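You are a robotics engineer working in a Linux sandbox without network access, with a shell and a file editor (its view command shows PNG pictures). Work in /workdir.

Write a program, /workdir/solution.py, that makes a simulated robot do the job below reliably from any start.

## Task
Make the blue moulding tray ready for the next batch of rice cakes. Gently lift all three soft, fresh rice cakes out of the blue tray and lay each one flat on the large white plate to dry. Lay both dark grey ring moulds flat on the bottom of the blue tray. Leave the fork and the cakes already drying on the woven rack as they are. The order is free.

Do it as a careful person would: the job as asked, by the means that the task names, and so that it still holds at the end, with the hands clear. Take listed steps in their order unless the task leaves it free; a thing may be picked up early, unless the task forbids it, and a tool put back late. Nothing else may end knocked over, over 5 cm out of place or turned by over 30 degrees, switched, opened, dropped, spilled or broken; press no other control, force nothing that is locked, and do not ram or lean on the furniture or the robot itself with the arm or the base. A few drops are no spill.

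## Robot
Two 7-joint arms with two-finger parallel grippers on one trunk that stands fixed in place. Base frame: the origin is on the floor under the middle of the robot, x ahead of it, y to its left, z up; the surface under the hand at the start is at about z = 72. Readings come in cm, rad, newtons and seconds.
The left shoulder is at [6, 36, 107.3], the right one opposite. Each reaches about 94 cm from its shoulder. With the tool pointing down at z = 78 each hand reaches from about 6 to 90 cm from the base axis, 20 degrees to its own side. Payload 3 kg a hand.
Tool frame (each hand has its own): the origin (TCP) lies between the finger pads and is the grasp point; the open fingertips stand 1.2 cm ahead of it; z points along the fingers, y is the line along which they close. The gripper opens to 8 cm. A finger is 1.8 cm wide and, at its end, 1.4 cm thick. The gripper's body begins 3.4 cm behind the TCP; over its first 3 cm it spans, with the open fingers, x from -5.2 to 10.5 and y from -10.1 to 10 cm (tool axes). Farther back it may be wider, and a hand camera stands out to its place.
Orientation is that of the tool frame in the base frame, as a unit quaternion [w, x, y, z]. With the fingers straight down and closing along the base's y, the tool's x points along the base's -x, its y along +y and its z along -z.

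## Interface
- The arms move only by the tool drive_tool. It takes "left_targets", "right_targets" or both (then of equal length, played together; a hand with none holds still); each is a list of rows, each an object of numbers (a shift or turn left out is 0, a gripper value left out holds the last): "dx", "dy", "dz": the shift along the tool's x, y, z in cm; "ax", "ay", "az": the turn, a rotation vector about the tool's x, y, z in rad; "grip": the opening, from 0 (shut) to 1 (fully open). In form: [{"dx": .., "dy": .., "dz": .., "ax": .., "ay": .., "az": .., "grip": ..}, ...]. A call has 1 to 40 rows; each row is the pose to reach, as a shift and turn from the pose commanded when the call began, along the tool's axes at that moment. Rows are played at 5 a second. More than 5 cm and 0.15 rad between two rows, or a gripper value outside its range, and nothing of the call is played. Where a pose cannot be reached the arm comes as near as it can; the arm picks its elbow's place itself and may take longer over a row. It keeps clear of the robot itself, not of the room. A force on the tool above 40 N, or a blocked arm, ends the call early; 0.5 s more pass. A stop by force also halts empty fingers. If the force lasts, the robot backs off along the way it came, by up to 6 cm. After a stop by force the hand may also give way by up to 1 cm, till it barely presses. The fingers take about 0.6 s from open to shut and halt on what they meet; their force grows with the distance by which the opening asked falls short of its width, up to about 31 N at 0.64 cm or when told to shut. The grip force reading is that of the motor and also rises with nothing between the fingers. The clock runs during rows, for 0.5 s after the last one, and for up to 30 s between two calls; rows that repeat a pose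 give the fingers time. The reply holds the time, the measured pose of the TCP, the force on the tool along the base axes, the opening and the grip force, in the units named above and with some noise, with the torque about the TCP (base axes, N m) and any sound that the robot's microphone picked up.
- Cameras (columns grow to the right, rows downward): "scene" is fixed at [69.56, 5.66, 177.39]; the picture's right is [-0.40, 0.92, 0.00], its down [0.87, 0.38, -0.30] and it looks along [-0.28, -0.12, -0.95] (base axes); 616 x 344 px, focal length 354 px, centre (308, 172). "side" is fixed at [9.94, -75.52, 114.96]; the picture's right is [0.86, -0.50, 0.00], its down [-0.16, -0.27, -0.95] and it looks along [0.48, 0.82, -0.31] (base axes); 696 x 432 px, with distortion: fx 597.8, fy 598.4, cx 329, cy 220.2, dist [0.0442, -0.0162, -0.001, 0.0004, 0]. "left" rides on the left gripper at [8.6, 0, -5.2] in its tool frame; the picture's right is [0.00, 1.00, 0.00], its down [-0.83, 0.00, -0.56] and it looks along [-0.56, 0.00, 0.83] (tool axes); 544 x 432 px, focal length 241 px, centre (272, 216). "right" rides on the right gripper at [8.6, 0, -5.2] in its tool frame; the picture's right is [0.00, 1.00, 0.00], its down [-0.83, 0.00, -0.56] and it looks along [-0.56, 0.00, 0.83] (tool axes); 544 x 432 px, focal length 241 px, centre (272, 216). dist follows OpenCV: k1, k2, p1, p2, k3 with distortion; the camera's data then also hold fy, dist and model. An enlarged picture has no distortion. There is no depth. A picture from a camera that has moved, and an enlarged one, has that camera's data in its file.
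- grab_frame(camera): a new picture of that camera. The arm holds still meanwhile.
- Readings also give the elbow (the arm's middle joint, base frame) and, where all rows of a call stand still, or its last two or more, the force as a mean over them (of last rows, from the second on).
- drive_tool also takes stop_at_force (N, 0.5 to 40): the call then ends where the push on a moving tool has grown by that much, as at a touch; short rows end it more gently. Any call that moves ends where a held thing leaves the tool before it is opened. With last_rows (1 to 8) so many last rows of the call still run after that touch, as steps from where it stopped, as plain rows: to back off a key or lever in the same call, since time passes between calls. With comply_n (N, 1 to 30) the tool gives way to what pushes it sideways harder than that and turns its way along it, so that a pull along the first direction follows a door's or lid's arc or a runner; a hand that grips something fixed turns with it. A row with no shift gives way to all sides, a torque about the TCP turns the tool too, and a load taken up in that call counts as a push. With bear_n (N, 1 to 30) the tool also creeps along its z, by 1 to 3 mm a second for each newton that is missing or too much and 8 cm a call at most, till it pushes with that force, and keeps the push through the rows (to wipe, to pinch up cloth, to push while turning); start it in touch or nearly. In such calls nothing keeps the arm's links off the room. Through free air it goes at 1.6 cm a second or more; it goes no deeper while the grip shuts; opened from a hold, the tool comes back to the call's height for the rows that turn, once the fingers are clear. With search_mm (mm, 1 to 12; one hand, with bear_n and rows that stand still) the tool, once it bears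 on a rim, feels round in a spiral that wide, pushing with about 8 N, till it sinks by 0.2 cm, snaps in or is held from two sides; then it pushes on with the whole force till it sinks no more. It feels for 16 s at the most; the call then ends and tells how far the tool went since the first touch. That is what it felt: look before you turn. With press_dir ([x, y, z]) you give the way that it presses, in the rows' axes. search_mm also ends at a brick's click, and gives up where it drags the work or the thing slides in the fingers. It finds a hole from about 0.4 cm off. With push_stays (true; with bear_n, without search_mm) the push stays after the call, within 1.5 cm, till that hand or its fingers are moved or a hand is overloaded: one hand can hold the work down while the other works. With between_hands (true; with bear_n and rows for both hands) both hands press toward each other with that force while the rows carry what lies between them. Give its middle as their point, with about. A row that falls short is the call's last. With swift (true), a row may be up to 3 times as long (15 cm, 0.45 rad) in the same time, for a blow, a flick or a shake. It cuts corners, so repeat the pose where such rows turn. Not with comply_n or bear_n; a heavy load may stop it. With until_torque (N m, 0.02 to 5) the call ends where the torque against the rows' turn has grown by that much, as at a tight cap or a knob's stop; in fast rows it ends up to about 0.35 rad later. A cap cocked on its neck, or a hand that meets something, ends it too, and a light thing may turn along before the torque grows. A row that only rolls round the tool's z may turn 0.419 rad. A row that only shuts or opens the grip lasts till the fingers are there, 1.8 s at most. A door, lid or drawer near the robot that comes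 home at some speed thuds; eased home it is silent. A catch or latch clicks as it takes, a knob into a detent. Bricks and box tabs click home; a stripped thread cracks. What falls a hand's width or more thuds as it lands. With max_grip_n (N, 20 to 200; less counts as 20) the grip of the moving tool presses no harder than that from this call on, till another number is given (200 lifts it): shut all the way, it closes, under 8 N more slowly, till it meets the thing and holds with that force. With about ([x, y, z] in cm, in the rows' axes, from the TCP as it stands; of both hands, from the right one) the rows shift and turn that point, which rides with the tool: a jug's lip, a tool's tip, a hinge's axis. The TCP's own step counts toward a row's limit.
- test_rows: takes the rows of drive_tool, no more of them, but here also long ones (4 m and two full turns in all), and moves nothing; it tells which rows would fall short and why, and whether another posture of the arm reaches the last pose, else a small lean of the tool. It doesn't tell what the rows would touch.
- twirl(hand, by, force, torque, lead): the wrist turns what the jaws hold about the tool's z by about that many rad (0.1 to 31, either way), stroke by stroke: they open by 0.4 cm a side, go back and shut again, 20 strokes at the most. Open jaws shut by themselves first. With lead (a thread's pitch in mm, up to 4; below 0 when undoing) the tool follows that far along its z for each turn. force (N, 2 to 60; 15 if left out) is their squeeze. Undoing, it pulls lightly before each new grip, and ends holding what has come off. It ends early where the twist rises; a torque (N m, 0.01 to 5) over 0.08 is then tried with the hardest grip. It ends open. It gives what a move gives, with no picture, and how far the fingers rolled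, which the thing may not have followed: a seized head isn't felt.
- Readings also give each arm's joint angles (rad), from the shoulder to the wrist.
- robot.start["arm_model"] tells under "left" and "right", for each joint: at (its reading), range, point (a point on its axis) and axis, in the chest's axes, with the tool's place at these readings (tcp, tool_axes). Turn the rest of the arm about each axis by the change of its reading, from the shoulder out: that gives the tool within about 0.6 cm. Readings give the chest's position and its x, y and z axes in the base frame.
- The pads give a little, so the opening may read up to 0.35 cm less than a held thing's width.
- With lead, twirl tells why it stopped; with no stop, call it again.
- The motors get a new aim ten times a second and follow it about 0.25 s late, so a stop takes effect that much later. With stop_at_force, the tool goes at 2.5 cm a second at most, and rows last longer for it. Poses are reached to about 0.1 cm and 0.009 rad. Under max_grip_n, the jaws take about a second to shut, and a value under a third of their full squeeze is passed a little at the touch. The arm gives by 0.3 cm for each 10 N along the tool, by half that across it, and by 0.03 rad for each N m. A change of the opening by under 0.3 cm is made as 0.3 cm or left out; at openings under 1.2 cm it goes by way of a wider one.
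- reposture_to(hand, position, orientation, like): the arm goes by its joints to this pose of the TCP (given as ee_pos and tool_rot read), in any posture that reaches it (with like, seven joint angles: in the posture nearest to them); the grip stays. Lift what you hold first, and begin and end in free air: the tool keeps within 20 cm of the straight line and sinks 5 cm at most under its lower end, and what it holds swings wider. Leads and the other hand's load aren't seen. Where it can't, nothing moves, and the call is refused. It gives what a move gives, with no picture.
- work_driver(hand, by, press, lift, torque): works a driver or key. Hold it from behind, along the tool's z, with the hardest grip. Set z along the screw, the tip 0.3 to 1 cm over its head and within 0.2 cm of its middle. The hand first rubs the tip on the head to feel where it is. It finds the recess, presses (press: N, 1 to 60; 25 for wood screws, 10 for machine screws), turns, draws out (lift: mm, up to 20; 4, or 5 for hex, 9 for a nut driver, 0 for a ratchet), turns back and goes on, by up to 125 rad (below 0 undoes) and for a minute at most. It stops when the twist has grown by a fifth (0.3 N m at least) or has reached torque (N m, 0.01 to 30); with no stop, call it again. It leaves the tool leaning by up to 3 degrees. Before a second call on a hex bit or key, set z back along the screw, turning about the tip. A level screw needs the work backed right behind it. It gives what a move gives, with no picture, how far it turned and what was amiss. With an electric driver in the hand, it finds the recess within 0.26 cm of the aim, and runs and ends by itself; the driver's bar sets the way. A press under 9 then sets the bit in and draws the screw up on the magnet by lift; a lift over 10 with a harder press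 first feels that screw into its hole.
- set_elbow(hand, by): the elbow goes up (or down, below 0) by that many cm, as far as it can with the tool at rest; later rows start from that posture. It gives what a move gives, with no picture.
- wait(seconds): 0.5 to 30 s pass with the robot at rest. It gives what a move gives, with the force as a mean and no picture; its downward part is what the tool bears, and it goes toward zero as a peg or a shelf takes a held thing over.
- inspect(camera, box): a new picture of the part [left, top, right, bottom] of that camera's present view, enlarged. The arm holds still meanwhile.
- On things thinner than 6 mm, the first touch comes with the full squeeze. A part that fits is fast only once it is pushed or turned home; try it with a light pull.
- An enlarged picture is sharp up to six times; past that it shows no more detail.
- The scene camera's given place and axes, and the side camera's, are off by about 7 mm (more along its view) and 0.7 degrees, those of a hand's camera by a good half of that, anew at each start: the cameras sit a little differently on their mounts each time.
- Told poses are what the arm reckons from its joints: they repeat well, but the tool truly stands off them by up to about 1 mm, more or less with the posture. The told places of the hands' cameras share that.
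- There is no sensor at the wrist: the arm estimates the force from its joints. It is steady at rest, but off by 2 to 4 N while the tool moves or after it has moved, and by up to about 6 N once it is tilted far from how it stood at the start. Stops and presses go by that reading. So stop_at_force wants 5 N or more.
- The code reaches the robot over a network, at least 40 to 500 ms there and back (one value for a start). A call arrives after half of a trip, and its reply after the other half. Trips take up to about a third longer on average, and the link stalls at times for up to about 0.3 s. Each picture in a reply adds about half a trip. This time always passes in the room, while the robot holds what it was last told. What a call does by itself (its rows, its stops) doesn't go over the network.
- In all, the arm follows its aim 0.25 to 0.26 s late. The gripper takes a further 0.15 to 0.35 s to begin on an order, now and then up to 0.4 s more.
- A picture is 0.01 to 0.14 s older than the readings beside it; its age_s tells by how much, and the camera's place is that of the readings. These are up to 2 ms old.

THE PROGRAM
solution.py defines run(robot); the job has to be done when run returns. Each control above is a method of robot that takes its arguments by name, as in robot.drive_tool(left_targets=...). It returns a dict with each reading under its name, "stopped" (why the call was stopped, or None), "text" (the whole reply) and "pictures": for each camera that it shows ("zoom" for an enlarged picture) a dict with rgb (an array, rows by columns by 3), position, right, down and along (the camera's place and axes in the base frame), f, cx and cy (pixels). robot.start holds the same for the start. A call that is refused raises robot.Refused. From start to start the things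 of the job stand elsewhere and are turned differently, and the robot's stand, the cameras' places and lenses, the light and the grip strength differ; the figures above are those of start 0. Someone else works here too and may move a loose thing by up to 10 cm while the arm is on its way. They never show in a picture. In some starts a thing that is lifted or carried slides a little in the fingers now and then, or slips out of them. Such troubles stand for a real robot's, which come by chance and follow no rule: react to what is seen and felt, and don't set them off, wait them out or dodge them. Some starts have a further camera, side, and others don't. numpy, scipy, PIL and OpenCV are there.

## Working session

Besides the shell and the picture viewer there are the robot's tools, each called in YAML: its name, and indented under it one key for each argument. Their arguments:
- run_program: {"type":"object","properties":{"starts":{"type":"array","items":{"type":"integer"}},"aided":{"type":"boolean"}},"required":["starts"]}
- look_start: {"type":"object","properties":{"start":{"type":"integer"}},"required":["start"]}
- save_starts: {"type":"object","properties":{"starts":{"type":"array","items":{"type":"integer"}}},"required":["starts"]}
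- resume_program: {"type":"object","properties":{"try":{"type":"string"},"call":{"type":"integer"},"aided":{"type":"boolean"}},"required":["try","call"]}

Start 0 reads:
clock: 0.0
left_ee_pos: [54.32, 31.73, 97.15]
left_tool_rot: [-0.002, -0.002, 1.0, 0.0]
left_contact_force: [0.0, 0.0, 0.0]
left_torque: [0.0, 0.0, 0.0]
left_width: 8.02
left_finger_force: 0.2
left_joint angles: [0.073, -0.045, 0.014, 2.403, 0.002, 0.789, 0.089]
left_elbow: [12.82, 35.4, 139.2]
right_ee_pos: [64.29, -17.67, 105.44]
right_tool_rot: [0.0, 0.0, 1.0, 0.0]
right_contact_force: [0.0, 0.0, 0.0]
right_torque: [0.0, 0.0, 0.0]
right_width: 8.02
right_finger_force: 0.1
right_joint angles: [0.234, 0.204, 0.077, 1.848, -0.017, 1.089, 0.316]
right_elbow: [19.89, -32.0, 136.61]
chest position: [0.01, 0.0, 107.3]
chest axes: [[1.0, 0.0, 0.0], [0.0, 1.0, 0.0], [0.0, 0.0, 1.0]]
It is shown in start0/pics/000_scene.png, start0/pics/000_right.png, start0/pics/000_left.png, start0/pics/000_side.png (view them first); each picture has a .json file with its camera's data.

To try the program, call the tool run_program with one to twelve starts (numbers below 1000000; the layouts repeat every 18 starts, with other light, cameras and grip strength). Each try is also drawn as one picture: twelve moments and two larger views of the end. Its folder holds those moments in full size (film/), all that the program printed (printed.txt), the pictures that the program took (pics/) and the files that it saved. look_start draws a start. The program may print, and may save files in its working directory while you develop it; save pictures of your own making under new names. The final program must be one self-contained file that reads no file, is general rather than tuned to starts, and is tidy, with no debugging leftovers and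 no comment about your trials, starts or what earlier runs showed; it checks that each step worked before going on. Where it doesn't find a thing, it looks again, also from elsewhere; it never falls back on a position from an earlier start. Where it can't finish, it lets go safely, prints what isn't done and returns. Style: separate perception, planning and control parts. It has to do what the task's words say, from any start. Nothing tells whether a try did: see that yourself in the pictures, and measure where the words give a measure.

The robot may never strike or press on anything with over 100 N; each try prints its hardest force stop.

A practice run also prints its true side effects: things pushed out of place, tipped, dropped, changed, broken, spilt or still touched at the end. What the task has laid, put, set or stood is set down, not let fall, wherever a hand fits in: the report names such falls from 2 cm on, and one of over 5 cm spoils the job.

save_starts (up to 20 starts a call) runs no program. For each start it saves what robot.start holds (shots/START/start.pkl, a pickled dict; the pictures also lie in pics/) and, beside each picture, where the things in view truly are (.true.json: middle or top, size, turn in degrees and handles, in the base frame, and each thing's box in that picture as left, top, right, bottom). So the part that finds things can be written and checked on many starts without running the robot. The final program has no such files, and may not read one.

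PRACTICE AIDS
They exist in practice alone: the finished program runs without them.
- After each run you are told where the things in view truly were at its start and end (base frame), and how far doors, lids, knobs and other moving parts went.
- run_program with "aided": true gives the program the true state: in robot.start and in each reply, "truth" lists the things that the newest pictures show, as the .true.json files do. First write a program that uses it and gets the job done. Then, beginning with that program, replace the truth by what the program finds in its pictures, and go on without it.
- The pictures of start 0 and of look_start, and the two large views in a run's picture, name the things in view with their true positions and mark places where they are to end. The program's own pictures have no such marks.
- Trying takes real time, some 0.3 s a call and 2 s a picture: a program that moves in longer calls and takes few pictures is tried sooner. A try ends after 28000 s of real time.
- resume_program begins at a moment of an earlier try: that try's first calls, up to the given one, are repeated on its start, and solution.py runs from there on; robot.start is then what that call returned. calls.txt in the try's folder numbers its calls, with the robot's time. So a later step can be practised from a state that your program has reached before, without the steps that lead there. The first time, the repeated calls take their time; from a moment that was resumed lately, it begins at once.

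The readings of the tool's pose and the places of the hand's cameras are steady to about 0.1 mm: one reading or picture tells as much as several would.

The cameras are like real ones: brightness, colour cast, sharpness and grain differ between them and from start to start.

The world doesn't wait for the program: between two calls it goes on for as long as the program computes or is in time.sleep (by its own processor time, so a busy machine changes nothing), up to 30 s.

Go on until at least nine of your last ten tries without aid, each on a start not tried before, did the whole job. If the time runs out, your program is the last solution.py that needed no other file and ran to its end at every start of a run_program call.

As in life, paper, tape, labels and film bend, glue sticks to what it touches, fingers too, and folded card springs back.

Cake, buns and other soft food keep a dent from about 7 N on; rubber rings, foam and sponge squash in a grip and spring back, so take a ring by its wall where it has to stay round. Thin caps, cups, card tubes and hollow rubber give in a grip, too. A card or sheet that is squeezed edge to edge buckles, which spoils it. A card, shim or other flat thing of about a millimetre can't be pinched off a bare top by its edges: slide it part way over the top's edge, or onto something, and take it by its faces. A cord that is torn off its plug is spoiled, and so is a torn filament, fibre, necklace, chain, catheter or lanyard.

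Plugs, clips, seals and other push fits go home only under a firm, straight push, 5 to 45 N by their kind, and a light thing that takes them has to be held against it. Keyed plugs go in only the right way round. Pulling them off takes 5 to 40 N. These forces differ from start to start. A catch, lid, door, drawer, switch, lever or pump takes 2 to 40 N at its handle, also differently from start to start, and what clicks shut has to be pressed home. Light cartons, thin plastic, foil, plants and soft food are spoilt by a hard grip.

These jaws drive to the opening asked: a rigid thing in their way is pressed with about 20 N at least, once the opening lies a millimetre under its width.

```bash
cd /workdir; ls -laR . | head -50; cat start0/pics/*.json; nproc; free -g; python3 -c "import cv2, scipy, numpy; print(cv2.__version__, scipy.__version__, numpy.__version__)"; pip list 2>/dev/null
```

```text
.:
total 16
drwxr-xr-x  4 agent agent 4096 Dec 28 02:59 .
drwxr-xr-x 22 root  root  4096 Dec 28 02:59 ..
drwxr-xr-x  2 agent agent 4096 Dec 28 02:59 pics
drwxr-xr-x  3 agent agent 4096 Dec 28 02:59 start0

./pics:
total 8
drwxr-xr-x 2 agent agent 4096 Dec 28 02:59 .
drwxr-xr-x 4 agent agent 4096 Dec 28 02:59 ..

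./start0:
total 12
drwxr-xr-x 3 agent agent 4096 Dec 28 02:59 .
drwxr-xr-x 4 agent agent 4096 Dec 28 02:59 ..
drwxr-xr-x 2 agent agent 4096 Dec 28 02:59 pics

./start0/pics:
total 1632
drwxr-xr-x 2 agent agent   4096 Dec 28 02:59 .
drwxr-xr-x 3 agent agent   4096 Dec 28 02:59 ..
-rw-r--r-- 1 agent agent    194 Jan  1  1970 000_left.json
-rw-r--r-- 1 agent agent 409046 Jan  1  1970 000_left.png
-rw-r--r-- 1 agent agent    192 Jan  1  1970 000_right.json
-rw-r--r-- 1 agent agent 313952 Jan  1  1970 000_right.png
-rw-r--r-- 1 agent agent    193 Jan  1  1970 000_scene.json
-rw-r--r-- 1 agent agent 407809 Jan  1  1970 000_scene.png
-rw-r--r-- 1 agent agent    269 Jan  1  1970 000_side.json
-rw-r--r-- 1 agent agent 507967 Jan  1  1970 000_side.png
{"position": [45.67, 31.66, 102.37], "right": [-0.0043, 1.0, -0.0013], "down": [0.8289, 0.0043, 0.5594], "along": [0.5594, 0.0014, -0.8289], "f": 240.6, "cx": 272.0, "cy": 216.0, "age_s": 0.046}{"position": [55.64, -17.6, 110.64], "right": [-0.0013, 1.0, -0.0006], "down": [0.827, 0.0014, 0.5621], "along": [0.5621, 0.0003, -0.827], "f": 240.6, "cx": 272.0, "cy": 216.0, "age_s": 0.033}{"position": [69.56, 5.66, 177.39], "right": [-0.403, 0.9152, 0.0], "down": [0.8721, 0.3841, -0.3031], "along": [-0.2773, -0.1221, -0.953], "f": 354.4, "cx": 308.0, "cy": 172.0, "age_s": 0.075}{"position": [9.94, -75.52, 114.96], "right": [0.8644, -0.5028, 0.0], "down": [-0.157, -0.27, -0.95], "along": [0.4776, 0.8212, -0.3124], "f": 597.8, "cx": 329.0, "cy": 220.2, "fy": 598.4, "dist": [0.0442, -0.0162, -0.001, 0.0004, 0], "model": "radial", "age_s": 0.104}2
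               total        used        free      shared  buff/cache   available
Mem:               3           0           3           0           0           3
Swap:              0           0           0
4.12.0 1.16.1 2.3.5
```

View /workdir/start0/pics/000_scene.png

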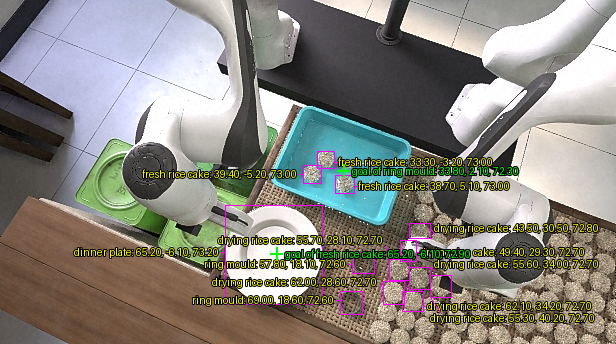

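View /workdir/start0/pics/000_right.png

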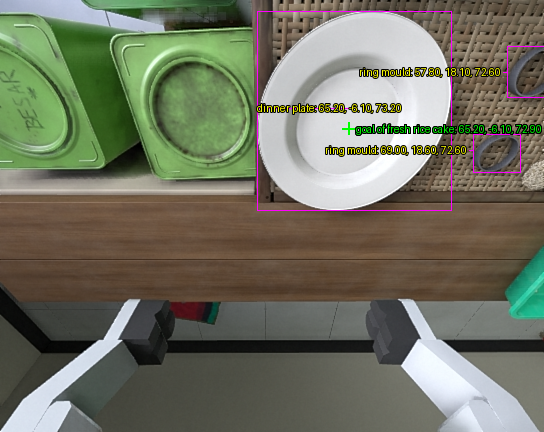

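View /workdir/start0/pics/000_left.png

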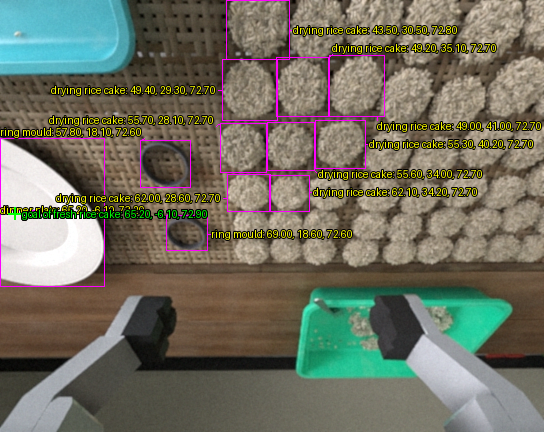

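View /workdir/start0/pics/000_side.png

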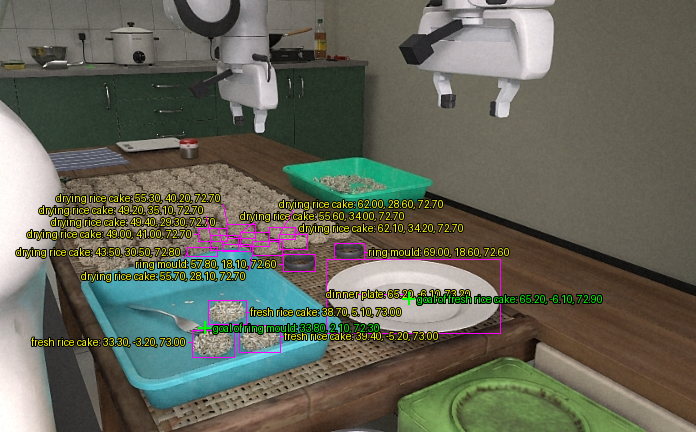

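save_starts:
  starts: [0,1,2,3,4,5,6,7,8,9,10,11,12,13,14,15,16,17]

```text
shots/0: start.pkl, pics/000_scene.true.json, pics/000_right.true.json, pics/000_left.true.json, pics/000_side.true.json
shots/1: start.pkl, pics/000_scene.true.json, pics/000_right.true.json, pics/000_left.true.json, pics/000_side.true.json
shots/2: start.pkl, pics/000_scene.true.json, pics/000_right.true.json, pics/000_left.true.json, pics/000_side.true.json
shots/3: start.pkl, pics/000_scene.true.json, pics/000_right.true.json, pics/000_left.true.json, pics/000_side.true.json
shots/4: start.pkl, pics/000_scene.true.json, pics/000_right.true.json, pics/000_left.true.json, pics/000_side.true.json
shots/5: start.pkl, pics/000_scene.true.json, pics/000_right.true.json, pics/000_left.true.json, pics/000_side.true.json
shots/6: start.pkl, pics/000_scene.true.json, pics/000_right.true.json, pics/000_left.true.json, pics/000_side.true.json
shots/7: start.pkl, pics/000_scene.true.json, pics/000_right.true.json, pics/000_left.true.json, pics/000_side.true.json
shots/8: start.pkl, pics/000_scene.true.json, pics/000_right.true.json, pics/000_left.true.json, pics/000_side.true.json
shots/9: start.pkl, pics/000_scene.true.json, pics/000_right.true.json, pics/000_left.true.json, pics/000_side.true.json
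shots/10: start.pkl, pics/000_scene.true.json, pics/000_right.true.json, pics/000_left.true.json, pics/000_side.true.json
shots/11: start.pkl, pics/000_scene.true.json, pics/000_right.true.json, pics/000_left.true.json, pics/000_side.true.json
shots/12: start.pkl, pics/000_scene.true.json, pics/000_right.true.json, pics/000_left.true.json, pics/000_side.true.json
shots/13: start.pkl, pics/000_scene.true.json, pics/000_right.true.json, pics/000_left.true.json, pics/000_side.true.json
shots/14: start.pkl, pics/000_scene.true.json, pics/000_right.true.json, pics/000_left.true.json, pics/000_side.true.json
shots/15: start.pkl, pics/000_scene.true.json, pics/000_right.true.json, pics/000_left.true.json, pics/000_side.true.json
shots/16: start.pkl, pics/000_scene.true.json, pics/000_right.true.json, pics/000_left.true.json, pics/000_side.true.json
shots/17: start.pkl, pics/000_scene.true.json, pics/000_right.true.json, pics/000_left.true.json, pics/000_side.true.json
```

```bash
cd /workdir; ls shots/0 shots/0/pics; cat shots/0/pics/000_scene.true.json; echo; cat shots/0/pics/000_side.true.json; echo; python3 -c "
import pickle
s=pickle.load(open('shots/0/start.pkl','rb'))
for k,v in s.items():
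    if k=='pictures':
        for c,p in v.items(): print(c,{a:(b if a!='rgb' else b.shape) for a,b in p.items()})
    else: print(k,repr(v))
"
```

```text
shots/0:
pics
start.pkl

shots/0/pics:
000_left.json
000_left.png
000_left.true.json
000_right.json
000_right.png
000_right.true.json
000_scene.json
000_scene.png
000_scene.true.json
000_side.json
000_side.png
000_side.true.json
{"time_s": 0.0, "things": [{"name": "fresh rice cake", "centre": [33.3, -3.2, 73.0], "corners": [[35.0, -1.2, 72.6], [31.8, -1.0, 72.9], [31.1, -4.2, 72.6], [34.8, -5.2, 72.9]], "top_z": 74.0, "box": [317, 151, 334, 168]}, {"name": "dinner plate", "centre": [65.2, -6.1, 73.2], "size": [27.0, 26.6, 2.5], "yaw": -171.0, "tilt": 0, "foot_top_z": [72.0, 74.5], "box": [225, 205, 322, 304]}, {"name": "fresh rice cake", "centre": [39.4, -5.2, 73.0], "corners": [[41.7, -6.5, 72.8], [40.1, -2.9, 72.4], [36.9, -4.9, 72.7], [38.2, -7.3, 72.8]], "top_z": 74.1, "box": [303, 165, 321, 183]}, {"name": "fresh rice cake", "centre": [38.7, 5.1, 73.0], "corners": [[41.2, 5.0, 72.7], [37.7, 7.6, 73.2], [36.1, 5.0, 72.8], [38.5, 2.6, 73.3]], "top_z": 74.1, "box": [335, 175, 354, 193]}, {"name": "ring mould", "centre": [57.8, 18.1, 72.6], "size": [6.0, 5.8, 1.2], "yaw": 65.0, "tilt": 0, "foot_top_z": [72.0, 73.2], "box": [352, 252, 374, 273]}, {"name": "blue tray", "top": [33.8, 2.1, 72.3], "size": [29.9, 21.7], "yaw": -89.0}, {"name": "ring mould", "centre": [69.0, 18.6, 72.6], "size": [6.0, 5.8, 1.2], "yaw": -34.0, "tilt": 0, "foot_top_z": [72.0, 73.2], "box": [340, 291, 362, 314]}, {"name": "drying rice cake", "centre": [55.6, 34.0, 72.7], "size": [5.6, 5.4, 1.4], "yaw": -154.0, "tilt": 0, "foot_top_z": [72.0, 73.4], "box": [409, 267, 430, 289]}, {"name": "drying rice cake", "centre": [55.7, 28.1, 72.7], "size":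 [5.6, 5.4, 1.4], "yaw": 67.0, "tilt": 0, "foot_top_z": [72.0, 73.4], "box": [389, 259, 409, 280]}, {"name": "drying rice cake", "centre": [49.4, 29.3, 72.7], "size": [5.6, 5.4, 1.4], "yaw": -82.0, "tilt": 0, "foot_top_z": [72.0, 73.4], "box": [400, 240, 416, 261]}, {"name": "drying rice cake", "centre": [49.2, 35.1, 72.7], "size": [5.4, 5.3, 1.4], "yaw": 144.0, "tilt": 0, "foot_top_z": [72.0, 73.4]}, {"name": "drying rice cake", "centre": [62.1, 34.2, 72.7], "size": [5.2, 5.0, 1.5], "yaw": -110.0, "tilt": 0, "foot_top_z": [72.0, 73.5], "box": [402, 291, 423, 311]}, {"name": "drying rice cake", "centre": [62.0, 28.6, 72.7], "size": [5.5, 5.4, 1.4], "yaw": 154.0, "tilt": 0, "foot_top_z": [72.0, 73.4], "box": [383, 281, 404, 304]}, {"name": "drying rice cake", "centre": [55.3, 40.2, 72.7], "size": [5.6, 5.4, 1.4], "yaw": -164.0, "tilt": 0, "foot_top_z": [72.0, 73.4], "box": [430, 275, 451, 297]}, {"name": "drying rice cake", "centre": [49.0, 41.0, 72.7], "size": [5.5, 5.4, 1.5], "yaw": -48.0, "tilt": 0, "foot_top_z": [72.0, 73.5]}, {"name": "drying rice cake", "centre": [43.5, 30.5, 72.8], "size": [5.6, 5.4, 1.5], "yaw": 43.0, "tilt": 0, "foot_top_z": [72.0, 73.5], "box": [409, 223, 430, 238]}]}
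{"time_s": 0.0, "things": [{"name": "fresh rice cake", "centre": [33.3, -3.2, 73.0], "corners": [[35.0, -1.2, 72.6], [31.8, -1.0, 72.9], [31.1, -4.2, 72.6], [34.8, -5.2, 72.9]], "top_z": 74.0, "box": [192, 330, 234, 357]}, {"name": "dinner plate", "centre": [65.2, -6.1, 73.2], "size": [27.0, 26.6, 2.5], "yaw": -171.0, "tilt": 0, "foot_top_z": [72.0, 74.5], "box": [326, 259, 500, 333]}, {"name": "fresh rice cake", "centre": [39.4, -5.2, 73.0], "corners": [[41.7, -6.5, 72.8], [40.1, -2.9, 72.4], [36.9, -4.9, 72.7], [38.2, -7.3, 72.8]], "top_z": 74.1, "box": [239, 325, 280, 352]}, {"name": "fresh rice cake", "centre": [38.7, 5.1, 73.0], "corners": [[41.2, 5.0, 72.7], [37.7, 7.6, 73.2], [36.1, 5.0, 72.8], [38.5, 2.6, 73.3]], "top_z": 74.1, "box": [208, 300, 246, 324]}, {"name": "ring mould", "centre": [57.8, 18.1, 72.6], "size": [6.0, 5.8, 1.2], "yaw": 65.0, "tilt": 0, "foot_top_z": [72.0, 73.2], "box": [283, 254, 315, 271]}, {"name": "blue tray", "top": [33.8, 2.1, 72.3], "size": [29.9, 21.7], "yaw": -89.0}, {"name": "ring mould", "centre": [69.0, 18.6, 72.6], "size": [6.0, 5.8, 1.2], "yaw": -34.0, "tilt": 0, "foot_top_z": [72.0, 73.2], "box": [334, 243, 364, 259]}, {"name": "drying rice cake", "centre": [55.6, 34.0, 72.7], "size": [5.6, 5.4, 1.4], "yaw": -154.0, "tilt": 0, "foot_top_z": [72.0, 73.4], "box": [240, 232, 269, 246]}, {"name": "drying rice cake", "centre": [55.7, 28.1, 72.7], "size": [5.6, 5.4, 1.4], "yaw": 67.0, "tilt": 0, "foot_top_z": [72.0, 73.4], "box": [252, 241, 282, 255]}, {"name": "drying rice cake", "centre": [49.4, 29.3, 72.7], "size": [5.6, 5.4, 1.4], "yaw": -82.0, "tilt": 0, "foot_top_z": [72.0, 73.4], "box": [222, 244, 250, 251]}, {"name": "drying rice cake", "centre": [49.2, 35.1, 72.7], "size": [5.4, 5.3, 1.4], "yaw": 144.0, "tilt": 0, "foot_top_z":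 [72.0, 73.4], "box": [210, 235, 238, 250]}, {"name": "drying rice cake", "centre": [62.1, 34.2, 72.7], "size": [5.2, 5.0, 1.5], "yaw": -110.0, "tilt": 0, "foot_top_z": [72.0, 73.5], "box": [269, 227, 295, 239]}, {"name": "drying rice cake", "centre": [62.0, 28.6, 72.7], "size": [5.5, 5.4, 1.4], "yaw": 154.0, "tilt": 0, "foot_top_z": [72.0, 73.4], "box": [279, 234, 307, 249]}, {"name": "drying rice cake", "centre": [55.3, 40.2, 72.7], "size": [5.6, 5.4, 1.4], "yaw": -164.0, "tilt": 0, "foot_top_z": [72.0, 73.4], "box": [227, 224, 255, 238]}, {"name": "drying rice cake", "centre": [49.0, 41.0, 72.7], "size": [5.5, 5.4, 1.5], "yaw": -48.0, "tilt": 0, "foot_top_z": [72.0, 73.5], "box": [198, 228, 227, 241]}, {"name": "drying rice cake", "centre": [43.5, 30.5, 72.8], "size": [5.6, 5.4, 1.5], "yaw": 43.0, "tilt": 0, "foot_top_z": [72.0, 73.5], "box": [187, 247, 217, 256]}]}
stopped None
text 'clock: 0.0\nleft_ee_pos: [54.32, 31.73, 97.15]\nleft_tool_rot: [-0.002, -0.002, 1.0, 0.0]\nleft_contact_force: [0.0, 0.0, 0.0]\nleft_torque: [0.0, 0.0, 0.0]\nleft_width: 8.02\nleft_finger_force: 0.2\nleft_joint angles: [0.073, -0.045, 0.014, 2.403, 0.002, 0.789, 0.089]\nleft_elbow: [12.82, 35.4, 139.2]\nright_ee_pos: [64.29, -17.67, 105.44]\nright_tool_rot: [0.0, 0.0, 1.0, 0.0]\nright_contact_force: [0.0, 0.0, 0.0]\nright_torque: [0.0, 0.0, 0.0]\nright_width: 8.02\nright_finger_force: 0.1\nright_joint angles: [0.234, 0.204, 0.077, 1.848, -0.017, 1.089, 0.316]\nright_elbow: [19.89, -32.0, 136.61]\nchest position: [0.01, 0.0, 107.3]\nchest axes: [[1.0, 0.0, 0.0], [0.0, 1.0, 0.0], [0.0, 0.0, 1.0]]'
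clock 0.0
left_ee_pos [54.32, 31.73, 97.15]
left_tool_rot [-0.002, -0.002, 1.0, 0.0]
left_contact_force [0.0, 0.0, 0.0]
left_torque [0.0, 0.0, 0.0]
left_width 8.02
left_finger_force 0.2
left_joint angles [0.073, -0.045, 0.014, 2.403, 0.002, 0.789, 0.089]
left_elbow [12.82, 35.4, 139.2]
right_ee_pos [64.29, -17.67, 105.44]
right_tool_rot [0.0, 0.0, 1.0, 0.0]
right_contact_force [0.0, 0.0, 0.0]
right_torque [0.0, 0.0, 0.0]
right_width 8.02
right_finger_force 0.1
right_joint angles [0.234, 0.204, 0.077, 1.848, -0.017, 1.089, 0.316]
right_elbow [19.89, -32.0, 136.61]
chest position [0.01, 0.0, 107.3]
chest axes [[1.0, 0.0, 0.0], [0.0, 1.0, 0.0], [0.0, 0.0, 1.0]]
scene {'position': array([ 69.56,   5.66, 177.39]), 'right': array([-0.403 ,  0.9152,  0.    ]), 'down': array([ 0.8721,  0.3841, -0.3031]), 'along': array([-0.2773, -0.1221, -0.953 ]), 'f': 354.4, 'cx': 308.0, 'cy': 172.0, 'age_s': 0.075, 'rgb': (344, 616, 3)}
right {'position': array([ 55.64, -17.6 , 110.64]), 'right': array([-1.3e-03,  1.0e+00, -6.0e-04]), 'down': array([0.827 , 0.0014, 0.5621]), 'along': array([ 5.621e-01,  3.000e-04, -8.270e-01]), 'f': 240.6, 'cx': 272.0, 'cy': 216.0, 'age_s': 0.033, 'rgb': (432, 544, 3)}
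left {'position': array([ 45.67,  31.66, 102.37]), 'right': array([-0.0043,  1.    , -0.0013]), 'down': array([0.8289, 0.0043, 0.5594]), 'along': array([ 0.5594,  0.0014, -0.8289]), 'f': 240.6, 'cx': 272.0, 'cy': 216.0, 'age_s': 0.046, 'rgb': (432, 544, 3)}
side {'position': array([  9.94, -75.52, 114.96]), 'right': array([ 0.8644, -0.5028,  0.    ]), 'down': array([-0.157, -0.27 , -0.95 ]), 'along': array([ 0.4776,  0.8212, -0.3124]), 'f': 597.8, 'cx': 329.0, 'cy': 220.2, 'fy': 598.4, 'dist': array([ 0.0442, -0.0162, -0.001 ,  0.0004,  0.    ]), 'model': 'radial', 'age_s': 0.104, 'rgb': (432, 696, 3)}
arm_model {'left': {'at': [0.07365, -0.04555, 0.01449, 2.40262, 0.00192, 0.78802, 0.08954], 'range': [[-2.86234, 2.86234], [-1.72788, 1.72788], [-2.86234, 2.86234], [0.10472, 3.03687], [-2.86234, 2.86234], [-0.57596, 3.12414], [-3.64774, 2.07694]], 'point': [[6.0, 36.0, 0.0], [6.0, 36.0, 0.0], [4.56, 36.11, 31.57], [12.77, 35.38, 31.94], [45.61, 32.49, 10.59], [45.61, 32.49, 10.59], [54.34, 31.72, -0.14]], 'axis': [[0.0, 0.0, -1.0], [0.0737, 0.9973, 0.0], [0.0454, -0.0034, -0.999], [0.0882, 0.9961, 0.0007], [-0.7038, 0.0618, 0.7078], [0.0868, 0.9962, -0.0007], [0.0036, 0.0004, 1.0]], 'slides': [False, False, False, False, False, False, False], 'tcp': [54.31, 31.72, -10.14], 'tool_axes': [[-1.0, -0.0027, 0.0036], [-0.0027, 1.0, -0.0004], [-0.0036, -0.0004, -1.0]]}, 'right': {'at': [0.23353, 0.20385, 0.07627, 1.84883, -0.01745, 1.08961, 0.3166], 'range': [[-2.86234, 2.86234], [-1.72788, 1.72788], [-2.86234, 2.86234], [0.10472, 3.03687], [-2.86234, 2.86234], [-0.57596, 3.12414], [-3.64774, 2.07694]], 'point': [[6.0, -36.0, 0.0], [6.0, -36.0, 0.0], [12.22, -34.52, 30.95], [19.91, -32.04, 29.28], [55.94, -20.4, 18.82], [55.94, -20.4, 18.82], [64.3, -17.67, 8.12]], 'axis': [[0.0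, 0.0, 1.0], [-0.2315, 0.9728, 0.0], [0.1969, 0.0469, 0.9793], [-0.3034, 0.9528, 0.0154], [0.8424, 0.2757, -0.4629], [-0.3111, 0.9504, -0.0001], [0.0, -0.0001, -1.0]], 'slides': [False, False, False, False, False, False, False], 'tcp': [64.3, -17.67, -1.88], 'tool_axes': [[-1.0, 0.0003, 0.0], [0.0003, 1.0, -0.0001], [0.0, -0.0001, -1.0]]}}
```

```bash
cd /workdir; mkdir -p dev; cat > dev/ov.py <<'E'
import pickle, json, numpy as np, cv2
ims=[]
for i in range(18):
    s=pickle.load(open(f'shots/{i}/start.pkl','rb'))
    print('==',i, list(s['pictures']), s['left_ee_pos'], s['left_tool_rot'], s['right_ee_pos'], s['right_tool_rot'], s['chest position'], s['chest axes'][0])
    p=s['pictures']['scene']; print('   scene',p['position'],p['along'],p['f'],p['rgb'].shape, p.get('dist'), 'hand', s['pictures']['left']['f'], s['pictures']['left'].get('dist'),s['pictures']['left']['rgb'].shape)
    seen={}
    for c in s['pictures']:
        for t in json.load(open(f'shots/{i}/pics/000_{c}.true.json'))['things']:
            if t['name']=='drying rice cake': continue
            seen[(t['name'],tuple(t.get('centre',t.get('top'))))]=t
    for k in sorted(seen):
        t=seen[k]; print('    ',k,t.get('size'),t.get('yaw'),t.get('top_z'),t.get('foot_top_z'))
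    im=cv2.resize(p['rgb'],(616,344)); cv2.putText(im,str(i),(5,25),0,1,(255,0,0),2); ims.append(im)
for k in range(3):
    g=ims[6*k:6*k+6]
    cv2.imwrite(f'dev/ov{k}.png',np.vstack([np.hstack(g[0:2]),np.hstack(g[2:4]),np.hstack(g[4:6])])[:,:,::-1])
E
python3 dev/ov.py
```

```text
== 0 ['scene', 'right', 'left', 'side'] [54.32, 31.73, 97.15] [-0.002, -0.002, 1.0, 0.0] [64.29, -17.67, 105.44] [0.0, 0.0, 1.0, 0.0] [0.01, 0.0, 107.3] [1.0, 0.0, 0.0]
   scene [ 69.56   5.66 177.39] [-0.2773 -0.1221 -0.953 ] 354.4 (344, 616, 3) None hand 240.6 None (432, 544, 3)
     ('blue tray', (33.8, 2.1, 72.3)) [29.9, 21.7] -89.0 None None
     ('dinner plate', (65.2, -6.1, 73.2)) [27.0, 26.6, 2.5] -171.0 None [72.0, 74.5]
     ('fresh rice cake', (33.3, -3.2, 73.0)) None None 74.0 None
     ('fresh rice cake', (38.7, 5.1, 73.0)) None None 74.1 None
     ('fresh rice cake', (39.4, -5.2, 73.0)) None None 74.1 None
     ('ring mould', (57.8, 18.1, 72.6)) [6.0, 5.8, 1.2] 65.0 None [72.0, 73.2]
     ('ring mould', (69.0, 18.6, 72.6)) [6.0, 5.8, 1.2] -34.0 None [72.0, 73.2]
== 1 ['scene', 'right', 'left', 'side'] [63.67, 15.88, 95.58] [0.0, 0.0, 1.0, 0.0] [55.57, -29.17, 104.56] [0.001, 0.001, 1.0, 0.002] [0.01, -0.0, 107.29] [1.0, 0.0, 0.0]
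   scene [ 93.52  -5.58 207.72] [-0.3487 -0.0156 -0.9371] 417.9 (344, 616, 3) None hand 240.6 None (432, 544, 3)
     ('blue tray', (33.8, -7.9, 72.3)) [29.9, 21.7] -89.0 None None
     ('dinner plate', (75.1, -11.8, 73.5)) [27.0, 26.6, 2.5] 4.0 None [71.8, 75.1]
     ('fresh rice cake', (33.3, -13.2, 73.0)) None None 74.0 None
     ('fresh rice cake', (38.7, -4.9, 73.0)) None None 74.1 None
     ('fresh rice cake', (39.4, -15.2, 73.0)) None None 74.1 None
     ('ring mould', (53.8, -2.3, 72.6)) [6.0, 5.8, 1.2] 61.0 None [72.0, 73.2]
     ('ring mould', (74.9, 10.2, 72.8)) [6.0, 5.8, 1.2] -97.0 None [72.0, 73.6]
== 2 ['scene', 'right', 'left', 'side'] [66.23, 19.54, 100.88] [0.0, 0.0, 1.0, 0.0] [52.05, -28.95, 98.65] [0.001, 0.0, 1.0, 0.0] [-0.01, 0.01, 107.29] [1.0, -0.0002, 0.0]
   scene [ 60.09  -6.55 184.18] [-0.1244  0.058  -0.9905] 271.3 (344, 616, 3) None hand 240.6 None (432, 544, 3)
     ('blue tray', (34.2, -11.9, 72.5)) [29.9, 21.7] 92.0 None None
     ('dinner plate', (77.3, -8.7, 73.5)) [27.0, 26.6, 2.5] 166.0 None [72.3, 74.8]
     ('fork', (38.1, -17.8, 73.1)) [17.9, 2.5, 1.2] 117.0 None [72.4, 73.7]
     ('fresh rice cake', (28.6, -4.7, 73.0)) None None 74.2 None
     ('fresh rice cake', (29.4, -15.1, 73.2)) None None 74.3 None
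     ('fresh rice cake', (34.6, -6.7, 73.1)) None None 74.1 None
     ('ring mould', (59.0, 13.2, 72.6)) [6.0, 5.8, 1.2] 149.0 None [72.0, 73.2]
     ('ring mould', (71.8, 13.5, 72.6)) [6.0, 5.8, 1.2] -8.0 None [72.0, 73.2]
== 3 ['scene', 'right', 'left', 'side'] [51.29, 23.17, 101.81] [0.0, 0.0, 1.0, 0.0] [50.09, -27.37, 103.52] [0.0, 0.0, 1.0, -0.001] [-0.02, -0.0, 107.31] [1.0, -0.0002, 0.0]
   scene [ 82.31   9.92 178.16] [-0.2625 -0.2157 -0.9405] 375.7 (344, 616, 3) None hand 240.6 None (432, 544, 3)
     ('blue tray', (38.8, -3.0, 72.3)) [29.9, 21.7] -89.0 None None
     ('dinner plate', (74.3, -12.0, 73.4)) [27.0, 26.6, 2.5] 34.0 None [71.8, 75.0]
     ('fresh rice cake', (38.3, -8.2, 73.0)) None None 74.0 None
     ('fresh rice cake', (43.7, 0.1, 73.0)) None None 74.1 None
     ('fresh rice cake', (44.4, -10.2, 73.0)) None None 74.1 None
     ('ring mould', (66.1, 12.5, 72.6)) [6.0, 5.8, 1.2] 147.0 None [72.0, 73.2]
     ('ring mould', (79.6, 13.2, 72.8)) [6.0, 5.8, 1.2] -127.0 None [71.9, 73.6]
== 4 ['scene', 'right', 'left', 'side'] [54.32, 30.49, 99.45] [0.0, 0.0, 1.0, 0.0] [64.23, -16.61, 100.31] [0.0, 0.0, 1.0, 0.0] [0.01, 0.0, 107.29] [1.0, -0.0002, 0.0]
   scene [ 43.23  13.83 182.45] [ 0.0611 -0.1716 -0.9833] 472.6 (344, 616, 3) None hand 240.6 None (432, 544, 3)
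     ('blue tray', (38.9, 2.0, 72.3)) [29.9, 21.7] -89.0 None None
     ('dinner plate', (76.9, -5.1, 73.4)) [27.0, 26.6, 2.5] -105.0 None [71.8, 75.0]
     ('fresh rice cake', (38.3, -3.2, 73.0)) None None 74.0 None
     ('fresh rice cake', (43.7, 5.1, 73.0)) None None 74.1 None
     ('fresh rice cake', (44.4, -5.2, 73.0)) None None 74.1 None
     ('ring mould', (59.6, 18.1, 72.6)) [6.0, 5.8, 1.2] -129.0 None [72.0, 73.2]
     ('ring mould', (77.4, 18.0, 72.6)) [6.0, 5.8, 1.2] -71.0 None [72.0, 73.2]
== 5 ['scene', 'right', 'left', 'side'] [49.63, 14.65, 99.44] [0.0, 0.0, 1.0, 0.0] [50.72, -28.75, 102.58] [0.0, 0.0, 1.0, 0.0] [0.01, -0.01, 107.29] [1.0, -0.0002, 0.0]
   scene [ 91.9   -4.82 185.69] [-0.3195 -0.0576 -0.9459] 290.5 (344, 616, 3) None hand 240.6 None (432, 544, 3)
     ('blue tray', (39.7, -9.0, 72.4)) [29.9, 21.7] 91.0 None None
     ('dinner plate', (90.6, -12.2, 73.4)) [27.0, 26.6, 2.5] 121.0 None [71.8, 75.0]
     ('fresh rice cake', (33.9, -1.6, 73.0)) None None 74.2 None
     ('fresh rice cake', (34.9, -12.1, 73.1)) None None 74.3 None
     ('fresh rice cake', (40.1, -3.6, 73.1)) None None 74.1 None
     ('ring mould', (57.9, 12.0, 72.6)) [6.0, 5.8, 1.2] 75.0 None [72.0, 73.2]
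     ('ring mould', (75.4, 13.9, 72.6)) [6.0, 5.8, 1.2] -58.0 None [72.0, 73.2]
== 6 ['scene', 'right', 'left', 'side'] [65.73, 21.89, 100.85] [0.0, 0.0, 1.0, 0.0] [49.27, -21.84, 97.1] [0.0, 0.0, 1.0, 0.0] [-0.0, 0.01, 107.28] [1.0, -0.0002, 0.0]
   scene [ 84.27   4.27 177.3 ] [-0.3553 -0.2102 -0.9108] 391.1 (344, 616, 3) None hand 240.6 None (432, 544, 3)
     ('blue tray', (33.8, -8.0, 72.3)) [29.9, 21.7] -89.0 None None
     ('dinner plate', (69.9, -15.5, 73.4)) [27.0, 26.6, 2.5] 49.0 None [71.8, 75.0]
     ('fresh rice cake', (33.3, -13.2, 73.0)) None None 74.0 None
     ('fresh rice cake', (38.7, -4.9, 73.0)) None None 74.1 None
     ('fresh rice cake', (39.4, -15.2, 73.0)) None None 74.1 None
     ('ring mould', (60.5, 9.3, 72.6)) [6.0, 5.8, 1.2] -169.0 None [72.0, 73.2]
     ('ring mould', (69.6, 9.1, 72.6)) [6.0, 5.8, 1.2] 162.0 None [72.0, 73.2]
== 7 ['scene', 'right', 'left', 'side'] [49.1, 18.11, 95.94] [0.0, 0.0, 1.0, 0.0] [61.1, -28.4, 98.32] [0.0, 0.0, 1.0, 0.0] [0.01, 0.01, 107.31] [1.0, -0.0002, 0.0]
   scene [ 84.59 -12.31 174.1 ] [-0.3225  0.1162 -0.9394] 291.2 (344, 616, 3) None hand 240.6 None (432, 544, 3)
     ('blue tray', (35.2, -7.3, 72.3)) [29.9, 21.7] -88.0 None None
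     ('dinner plate', (74.4, -12.3, 73.5)) [27.0, 26.6, 2.5] 6.0 None [71.8, 75.1]
     ('fresh rice cake', (34.8, -12.6, 73.0)) None None 74.0 None
     ('fresh rice cake', (40.0, -4.1, 73.0)) None None 74.1 None
     ('fresh rice cake', (40.9, -14.5, 73.0)) None None 74.1 None
     ('ring mould', (54.3, -1.3, 72.6)) [6.0, 5.8, 1.2] -174.0 None [72.0, 73.2]
     ('ring mould', (71.8, 10.6, 72.6)) [6.0, 5.8, 1.2] -89.0 None [72.0, 73.2]
== 8 ['scene', 'right', 'left', 'side'] [58.31, 17.73, 105.27] [-0.001, 0.0, 1.0, 0.001] [57.59, -29.69, 103.66] [0.001, -0.001, 1.0, 0.0] [-0.0, -0.0, 107.31] [1.0, -0.0002, 0.0]
   scene [ 72.78 -13.54 180.13] [-0.1878  0.1436 -0.9717] 279.6 (344, 616, 3) None hand 240.6 None (432, 544, 3)
     ('blue tray', (39.2, -11.2, 72.4)) [29.9, 21.7] -175.0 None None
     ('dinner plate', (77.5, -8.2, 73.5)) [27.0, 26.6, 2.5] -16.0 None [72.3, 74.8]
     ('fresh rice cake', (33.4, -18.3, 73.2)) None None 74.3 None
     ('fresh rice cake', (34.1, -11.3, 73.1)) None None 74.2 None
     ('fresh rice cake', (42.6, -15.6, 73.2)) None None 74.3 None
     ('ring mould', (64.8, 14.4, 72.6)) [6.0, 5.8, 1.2] 118.0 None [72.0, 73.2]
     ('ring mould', (74.9, 15.2, 72.8)) [6.0, 5.8, 1.2] -102.0 None [72.0, 73.6]
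== 9 ['scene', 'right', 'left', 'side'] [49.9, 33.17, 96.75] [0.0, 0.0, 1.0, 0.0] [54.4, -14.23, 104.5] [0.0, 0.0, 1.0, 0.0] [-0.01, 0.01, 107.31] [1.0, 0.0, 0.0]
   scene [ 73.31  15.33 179.01] [-0.2263 -0.2025 -0.9528] 358.8 (344, 616, 3) None hand 240.6 None (432, 544, 3)
     ('blue tray', (33.8, 2.1, 72.3)) [29.9, 21.7] -89.0 None None
     ('dinner plate', (69.7, -4.9, 73.4)) [27.0, 26.6, 2.5] -76.0 None [71.8, 74.9]
     ('fresh rice cake', (33.3, -3.2, 73.0)) None None 74.0 None
     ('fresh rice cake', (38.7, 5.1, 73.0)) None None 74.1 None
     ('fresh rice cake', (39.4, -5.2, 73.0)) None None 74.1 None
     ('ring mould', (58.4, 19.2, 72.6)) [6.0, 5.8, 1.2] -161.0 None [72.0, 73.2]
     ('ring mould', (75.0, 19.3, 72.8)) [6.0, 5.8, 1.2] -147.0 None [71.9, 73.6]
== 10 ['scene', 'right', 'left', 'side'] [52.01, 25.5, 101.33] [0.0, 0.0, 1.0, 0.0] [48.34, -17.55, 104.32] [0.0, 0.0, 1.0, 0.0] [-0.0, 0.01, 107.3] [1.0, -0.0002, 0.0]
   scene [ 48.7  -12.05 181.67] [ 0.0061  0.1403 -0.9901] 472.6 (344, 616, 3) None hand 240.6 None (432, 544, 3)
     ('blue tray', (38.8, -3.0, 72.3)) [29.9, 21.7] -89.0 None None
     ('dinner plate', (76.3, -10.2, 73.4)) [27.0, 26.6, 2.5] -98.0 None [71.8, 75.0]
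     ('fresh rice cake', (38.3, -8.2, 73.0)) None None 74.0 None
     ('fresh rice cake', (43.7, 0.1, 73.0)) None None 74.1 None
     ('fresh rice cake', (44.4, -10.2, 73.0)) None None 74.1 None
     ('ring mould', (61.2, 11.0, 72.6)) [6.0, 5.8, 1.2] 44.0 None [72.0, 73.2]
     ('ring mould', (76.8, 13.3, 72.6)) [6.0, 5.8, 1.2] 20.0 None [72.0, 73.2]
== 11 ['scene', 'right', 'left', 'side'] [62.01, 30.31, 102.45] [0.0, -0.001, 1.0, 0.0] [52.89, -13.55, 96.97] [0.0, 0.0, 1.0, 0.0] [0.01, 0.01, 107.31] [1.0, 0.0, 0.0]
   scene [ 38.     7.35 181.91] [ 0.071  -0.0065 -0.9975] 332.7 (344, 616, 3) None hand 240.6 None (432, 544, 3)
     ('blue tray', (36.2, 2.5, 72.3)) [29.9, 21.7] -99.0 None None
     ('dinner plate', (74.2, -3.0, 73.5)) [27.0, 26.6, 2.5] -80.0 None [71.8, 75.1]
     ('fresh rice cake', (34.8, -2.6, 73.0)) None None 74.0 None
     ('fresh rice cake', (40.4, -5.6, 73.0)) None None 74.1 None
     ('fresh rice cake', (41.5, 4.7, 73.0)) None None 74.1 None
     ('ring mould', (63.8, 18.2, 72.6)) [6.0, 5.8, 1.2] -50.0 None [72.0, 73.2]
     ('ring mould', (74.5, 19.6, 72.8)) [6.0, 5.8, 1.2] 39.0 None [71.9, 73.6]
== 12 ['scene', 'right', 'left', 'side'] [51.6, 25.18, 104.19] [0.0, 0.0, 1.0, 0.0] [55.95, -27.82, 94.98] [0.0, 0.0, 1.0, 0.0] [-0.0, 0.01, 107.29] [1.0, -0.0002, 0.0]
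   scene [ 68.21 -33.39 181.25] [-0.1903  0.2051 -0.9601] 308.0 (344, 616, 3) None hand 240.6 None (432, 544, 3)
     ('blue tray', (34.3, -2.4, 72.3)) [29.9, 21.7] 90.0 None None
     ('dinner plate', (79.0, -13.3, 73.5)) [27.0, 26.6, 2.5] 101.0 None [71.7, 75.2]
     ('fresh rice cake', (28.9, 4.9, 73.0)) None None 74.1 None
     ('fresh rice cake', (29.4, -5.4, 73.0)) None None 74.1 None
     ('fresh rice cake', (34.9, 2.8, 73.0)) None None 74.0 None
     ('ring mould', (55.6, 8.1, 72.6)) [6.0, 5.8, 1.2] 37.0 None [72.0, 73.2]
     ('ring mould', (72.8, 13.0, 72.6)) [6.0, 5.8, 1.2] 165.0 None [72.0, 73.2]
     ('stained tin lid', (64.8, -34.8, 65.7)) [17.2, 17.2, 0.9] -88.0 None [65.3, 66.2]
== 13 ['scene', 'right', 'left', 'side'] [56.59, 25.85, 104.32] [0.0, 0.0, 1.0, 0.0] [58.11, -24.28, 102.59] [0.001, 0.001, 1.0, 0.0] [-0.01, 0.01, 107.31] [1.0, -0.0002, 0.0]
   scene [ 34.69  -4.17 184.21] [ 0.0951 -0.0282 -0.9951] 316.6 (344, 616, 3) None hand 240.6 None (432, 544, 3)
     ('blue tray', (37.7, -4.5, 72.5)) [29.9, 21.7] -177.0 None None
     ('dinner plate', (76.2, -8.3, 73.4)) [27.0, 26.6, 2.5] 105.0 None [71.8, 75.0]
     ('fresh rice cake', (30.1, -10.3, 73.3)) None None 74.4 None
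     ('fresh rice cake', (32.1, -4.2, 73.3)) None None 74.3 None
     ('fresh rice cake', (40.9, -9.2, 73.2)) None None 74.3 None
     ('ring mould', (50.9, 16.9, 72.6)) [6.0, 5.8, 1.2] -179.0 None [72.0, 73.2]
     ('ring mould', (67.2, 14.0, 72.6)) [6.0, 5.8, 1.2] 80.0 None [72.0, 73.2]
== 14 ['scene', 'right', 'left', 'side'] [52.63, 20.98, 95.7] [0.0, 0.0, 1.0, 0.0] [48.94, -25.03, 99.9] [0.0, 0.001, 1.0, 0.0] [0.01, 0.01, 107.3] [1.0, -0.0002, 0.0]
   scene [ 38.65  -0.54 182.63] [ 0.1095 -0.0858 -0.9903] 339.4 (344, 616, 3) None hand 240.6 None (432, 544, 3)
     ('blue tray', (33.8, -3.0, 72.3)) [29.9, 21.7] -89.0 None None
     ('dinner plate', (71.9, -12.9, 73.4)) [27.0, 26.6, 2.5] 164.0 None [71.8, 75.0]
     ('fresh rice cake', (33.3, -8.2, 73.0)) None None 74.0 None
     ('fresh rice cake', (38.7, 0.1, 73.0)) None None 74.1 None
     ('fresh rice cake', (39.4, -10.2, 73.0)) None None 74.1 None
     ('ring mould', (57.9, 10.5, 72.6)) [6.0, 5.8, 1.2] -162.0 None [72.0, 73.2]
     ('ring mould', (68.0, 13.0, 72.6)) [6.0, 5.8, 1.2] -90.0 None [72.0, 73.2]
== 15 ['scene', 'right', 'left', 'side'] [56.56, 26.79, 99.17] [0.0, 0.0, 1.0, -0.001] [56.08, -19.69, 96.14] [0.0, 0.0, 1.0, 0.0] [0.0, 0.0, 107.29] [1.0, 0.0, 0.0]
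   scene [ 42.03   8.41 177.61] [ 0.0844 -0.1144 -0.9898] 466.1 (344, 616, 3) None hand 240.6 None (432, 544, 3)
     ('blue tray', (38.8, 2.1, 72.3)) [29.9, 21.7] -89.0 None None
     ('dinner plate', (70.4, -4.8, 73.2)) [27.0, 26.6, 2.5] 89.0 None [72.0, 74.5]
     ('fresh rice cake', (38.3, -3.2, 73.0)) None None 74.0 None
     ('fresh rice cake', (43.7, 5.1, 73.0)) None None 74.1 None
     ('fresh rice cake', (44.4, -5.2, 73.0)) None None 74.1 None
     ('ring mould', (64.2, 16.4, 72.6)) [6.0, 5.8, 1.2] 153.0 None [72.0, 73.2]
     ('ring mould', (73.0, 18.0, 72.6)) [6.0, 5.8, 1.2] -90.0 None [72.0, 73.2]
== 16 ['scene', 'right', 'left', 'side'] [58.93, 20.82, 101.9] [0.0, 0.0, 1.0, 0.0] [48.59, -26.24, 99.44] [0.0, 0.0, 1.0, 0.0] [-0.01, 0.0, 107.29] [1.0, -0.0002, 0.0]
   scene [ 10.64  -2.48 173.97] [ 0.3439 -0.0037 -0.939 ] 349.9 (344, 616, 3) None hand 240.6 None (432, 544, 3)
     ('blue tray', (33.8, -8.0, 72.3)) [29.9, 21.7] -89.0 None None
     ('dinner plate', (72.9, -12.1, 73.4)) [27.0, 26.6, 2.5] 94.0 None [71.8, 75.0]
     ('fresh rice cake', (33.3, -13.2, 73.0)) None None 74.0 None
     ('fresh rice cake', (38.7, -4.9, 73.0)) None None 74.1 None
     ('fresh rice cake', (39.4, -15.2, 73.0)) None None 74.1 None
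     ('ring mould', (53.4, -4.4, 72.6)) [6.0, 5.8, 1.2] 0.0 None [72.0, 73.2]
     ('ring mould', (69.4, 9.8, 72.6)) [6.0, 5.8, 1.2] -97.0 None [72.0, 73.2]
== 17 ['scene', 'right', 'left', 'side'] [64.55, 23.76, 96.46] [0.0, 0.001, 1.0, 0.0] [57.89, -20.07, 104.9] [0.0, 0.001, 1.0, 0.0] [-0.01, 0.01, 107.29] [1.0, -0.0002, 0.0]
   scene [ 43.69   1.86 185.73] [ 0.0332 -0.1274 -0.9913] 447.9 (344, 616, 3) None hand 240.6 None (432, 544, 3)
     ('blue tray', (33.8, -3.0, 72.3)) [29.9, 21.7] -89.0 None None
     ('dinner plate', (75.6, -10.2, 73.5)) [27.0, 26.6, 2.5] -128.0 None [71.6, 75.3]
     ('fresh rice cake', (33.3, -8.2, 73.0)) None None 74.0 None
     ('fresh rice cake', (38.7, 0.1, 73.0)) None None 74.1 None
     ('fresh rice cake', (39.4, -10.2, 73.0)) None None 74.1 None
     ('ring mould', (52.5, 12.9, 72.6)) [6.0, 5.8, 1.2] 179.0 None [72.0, 73.2]
     ('ring mould', (68.1, 15.5, 72.6)) [6.0, 5.8, 1.2] -8.0 None [72.0, 73.2]
```

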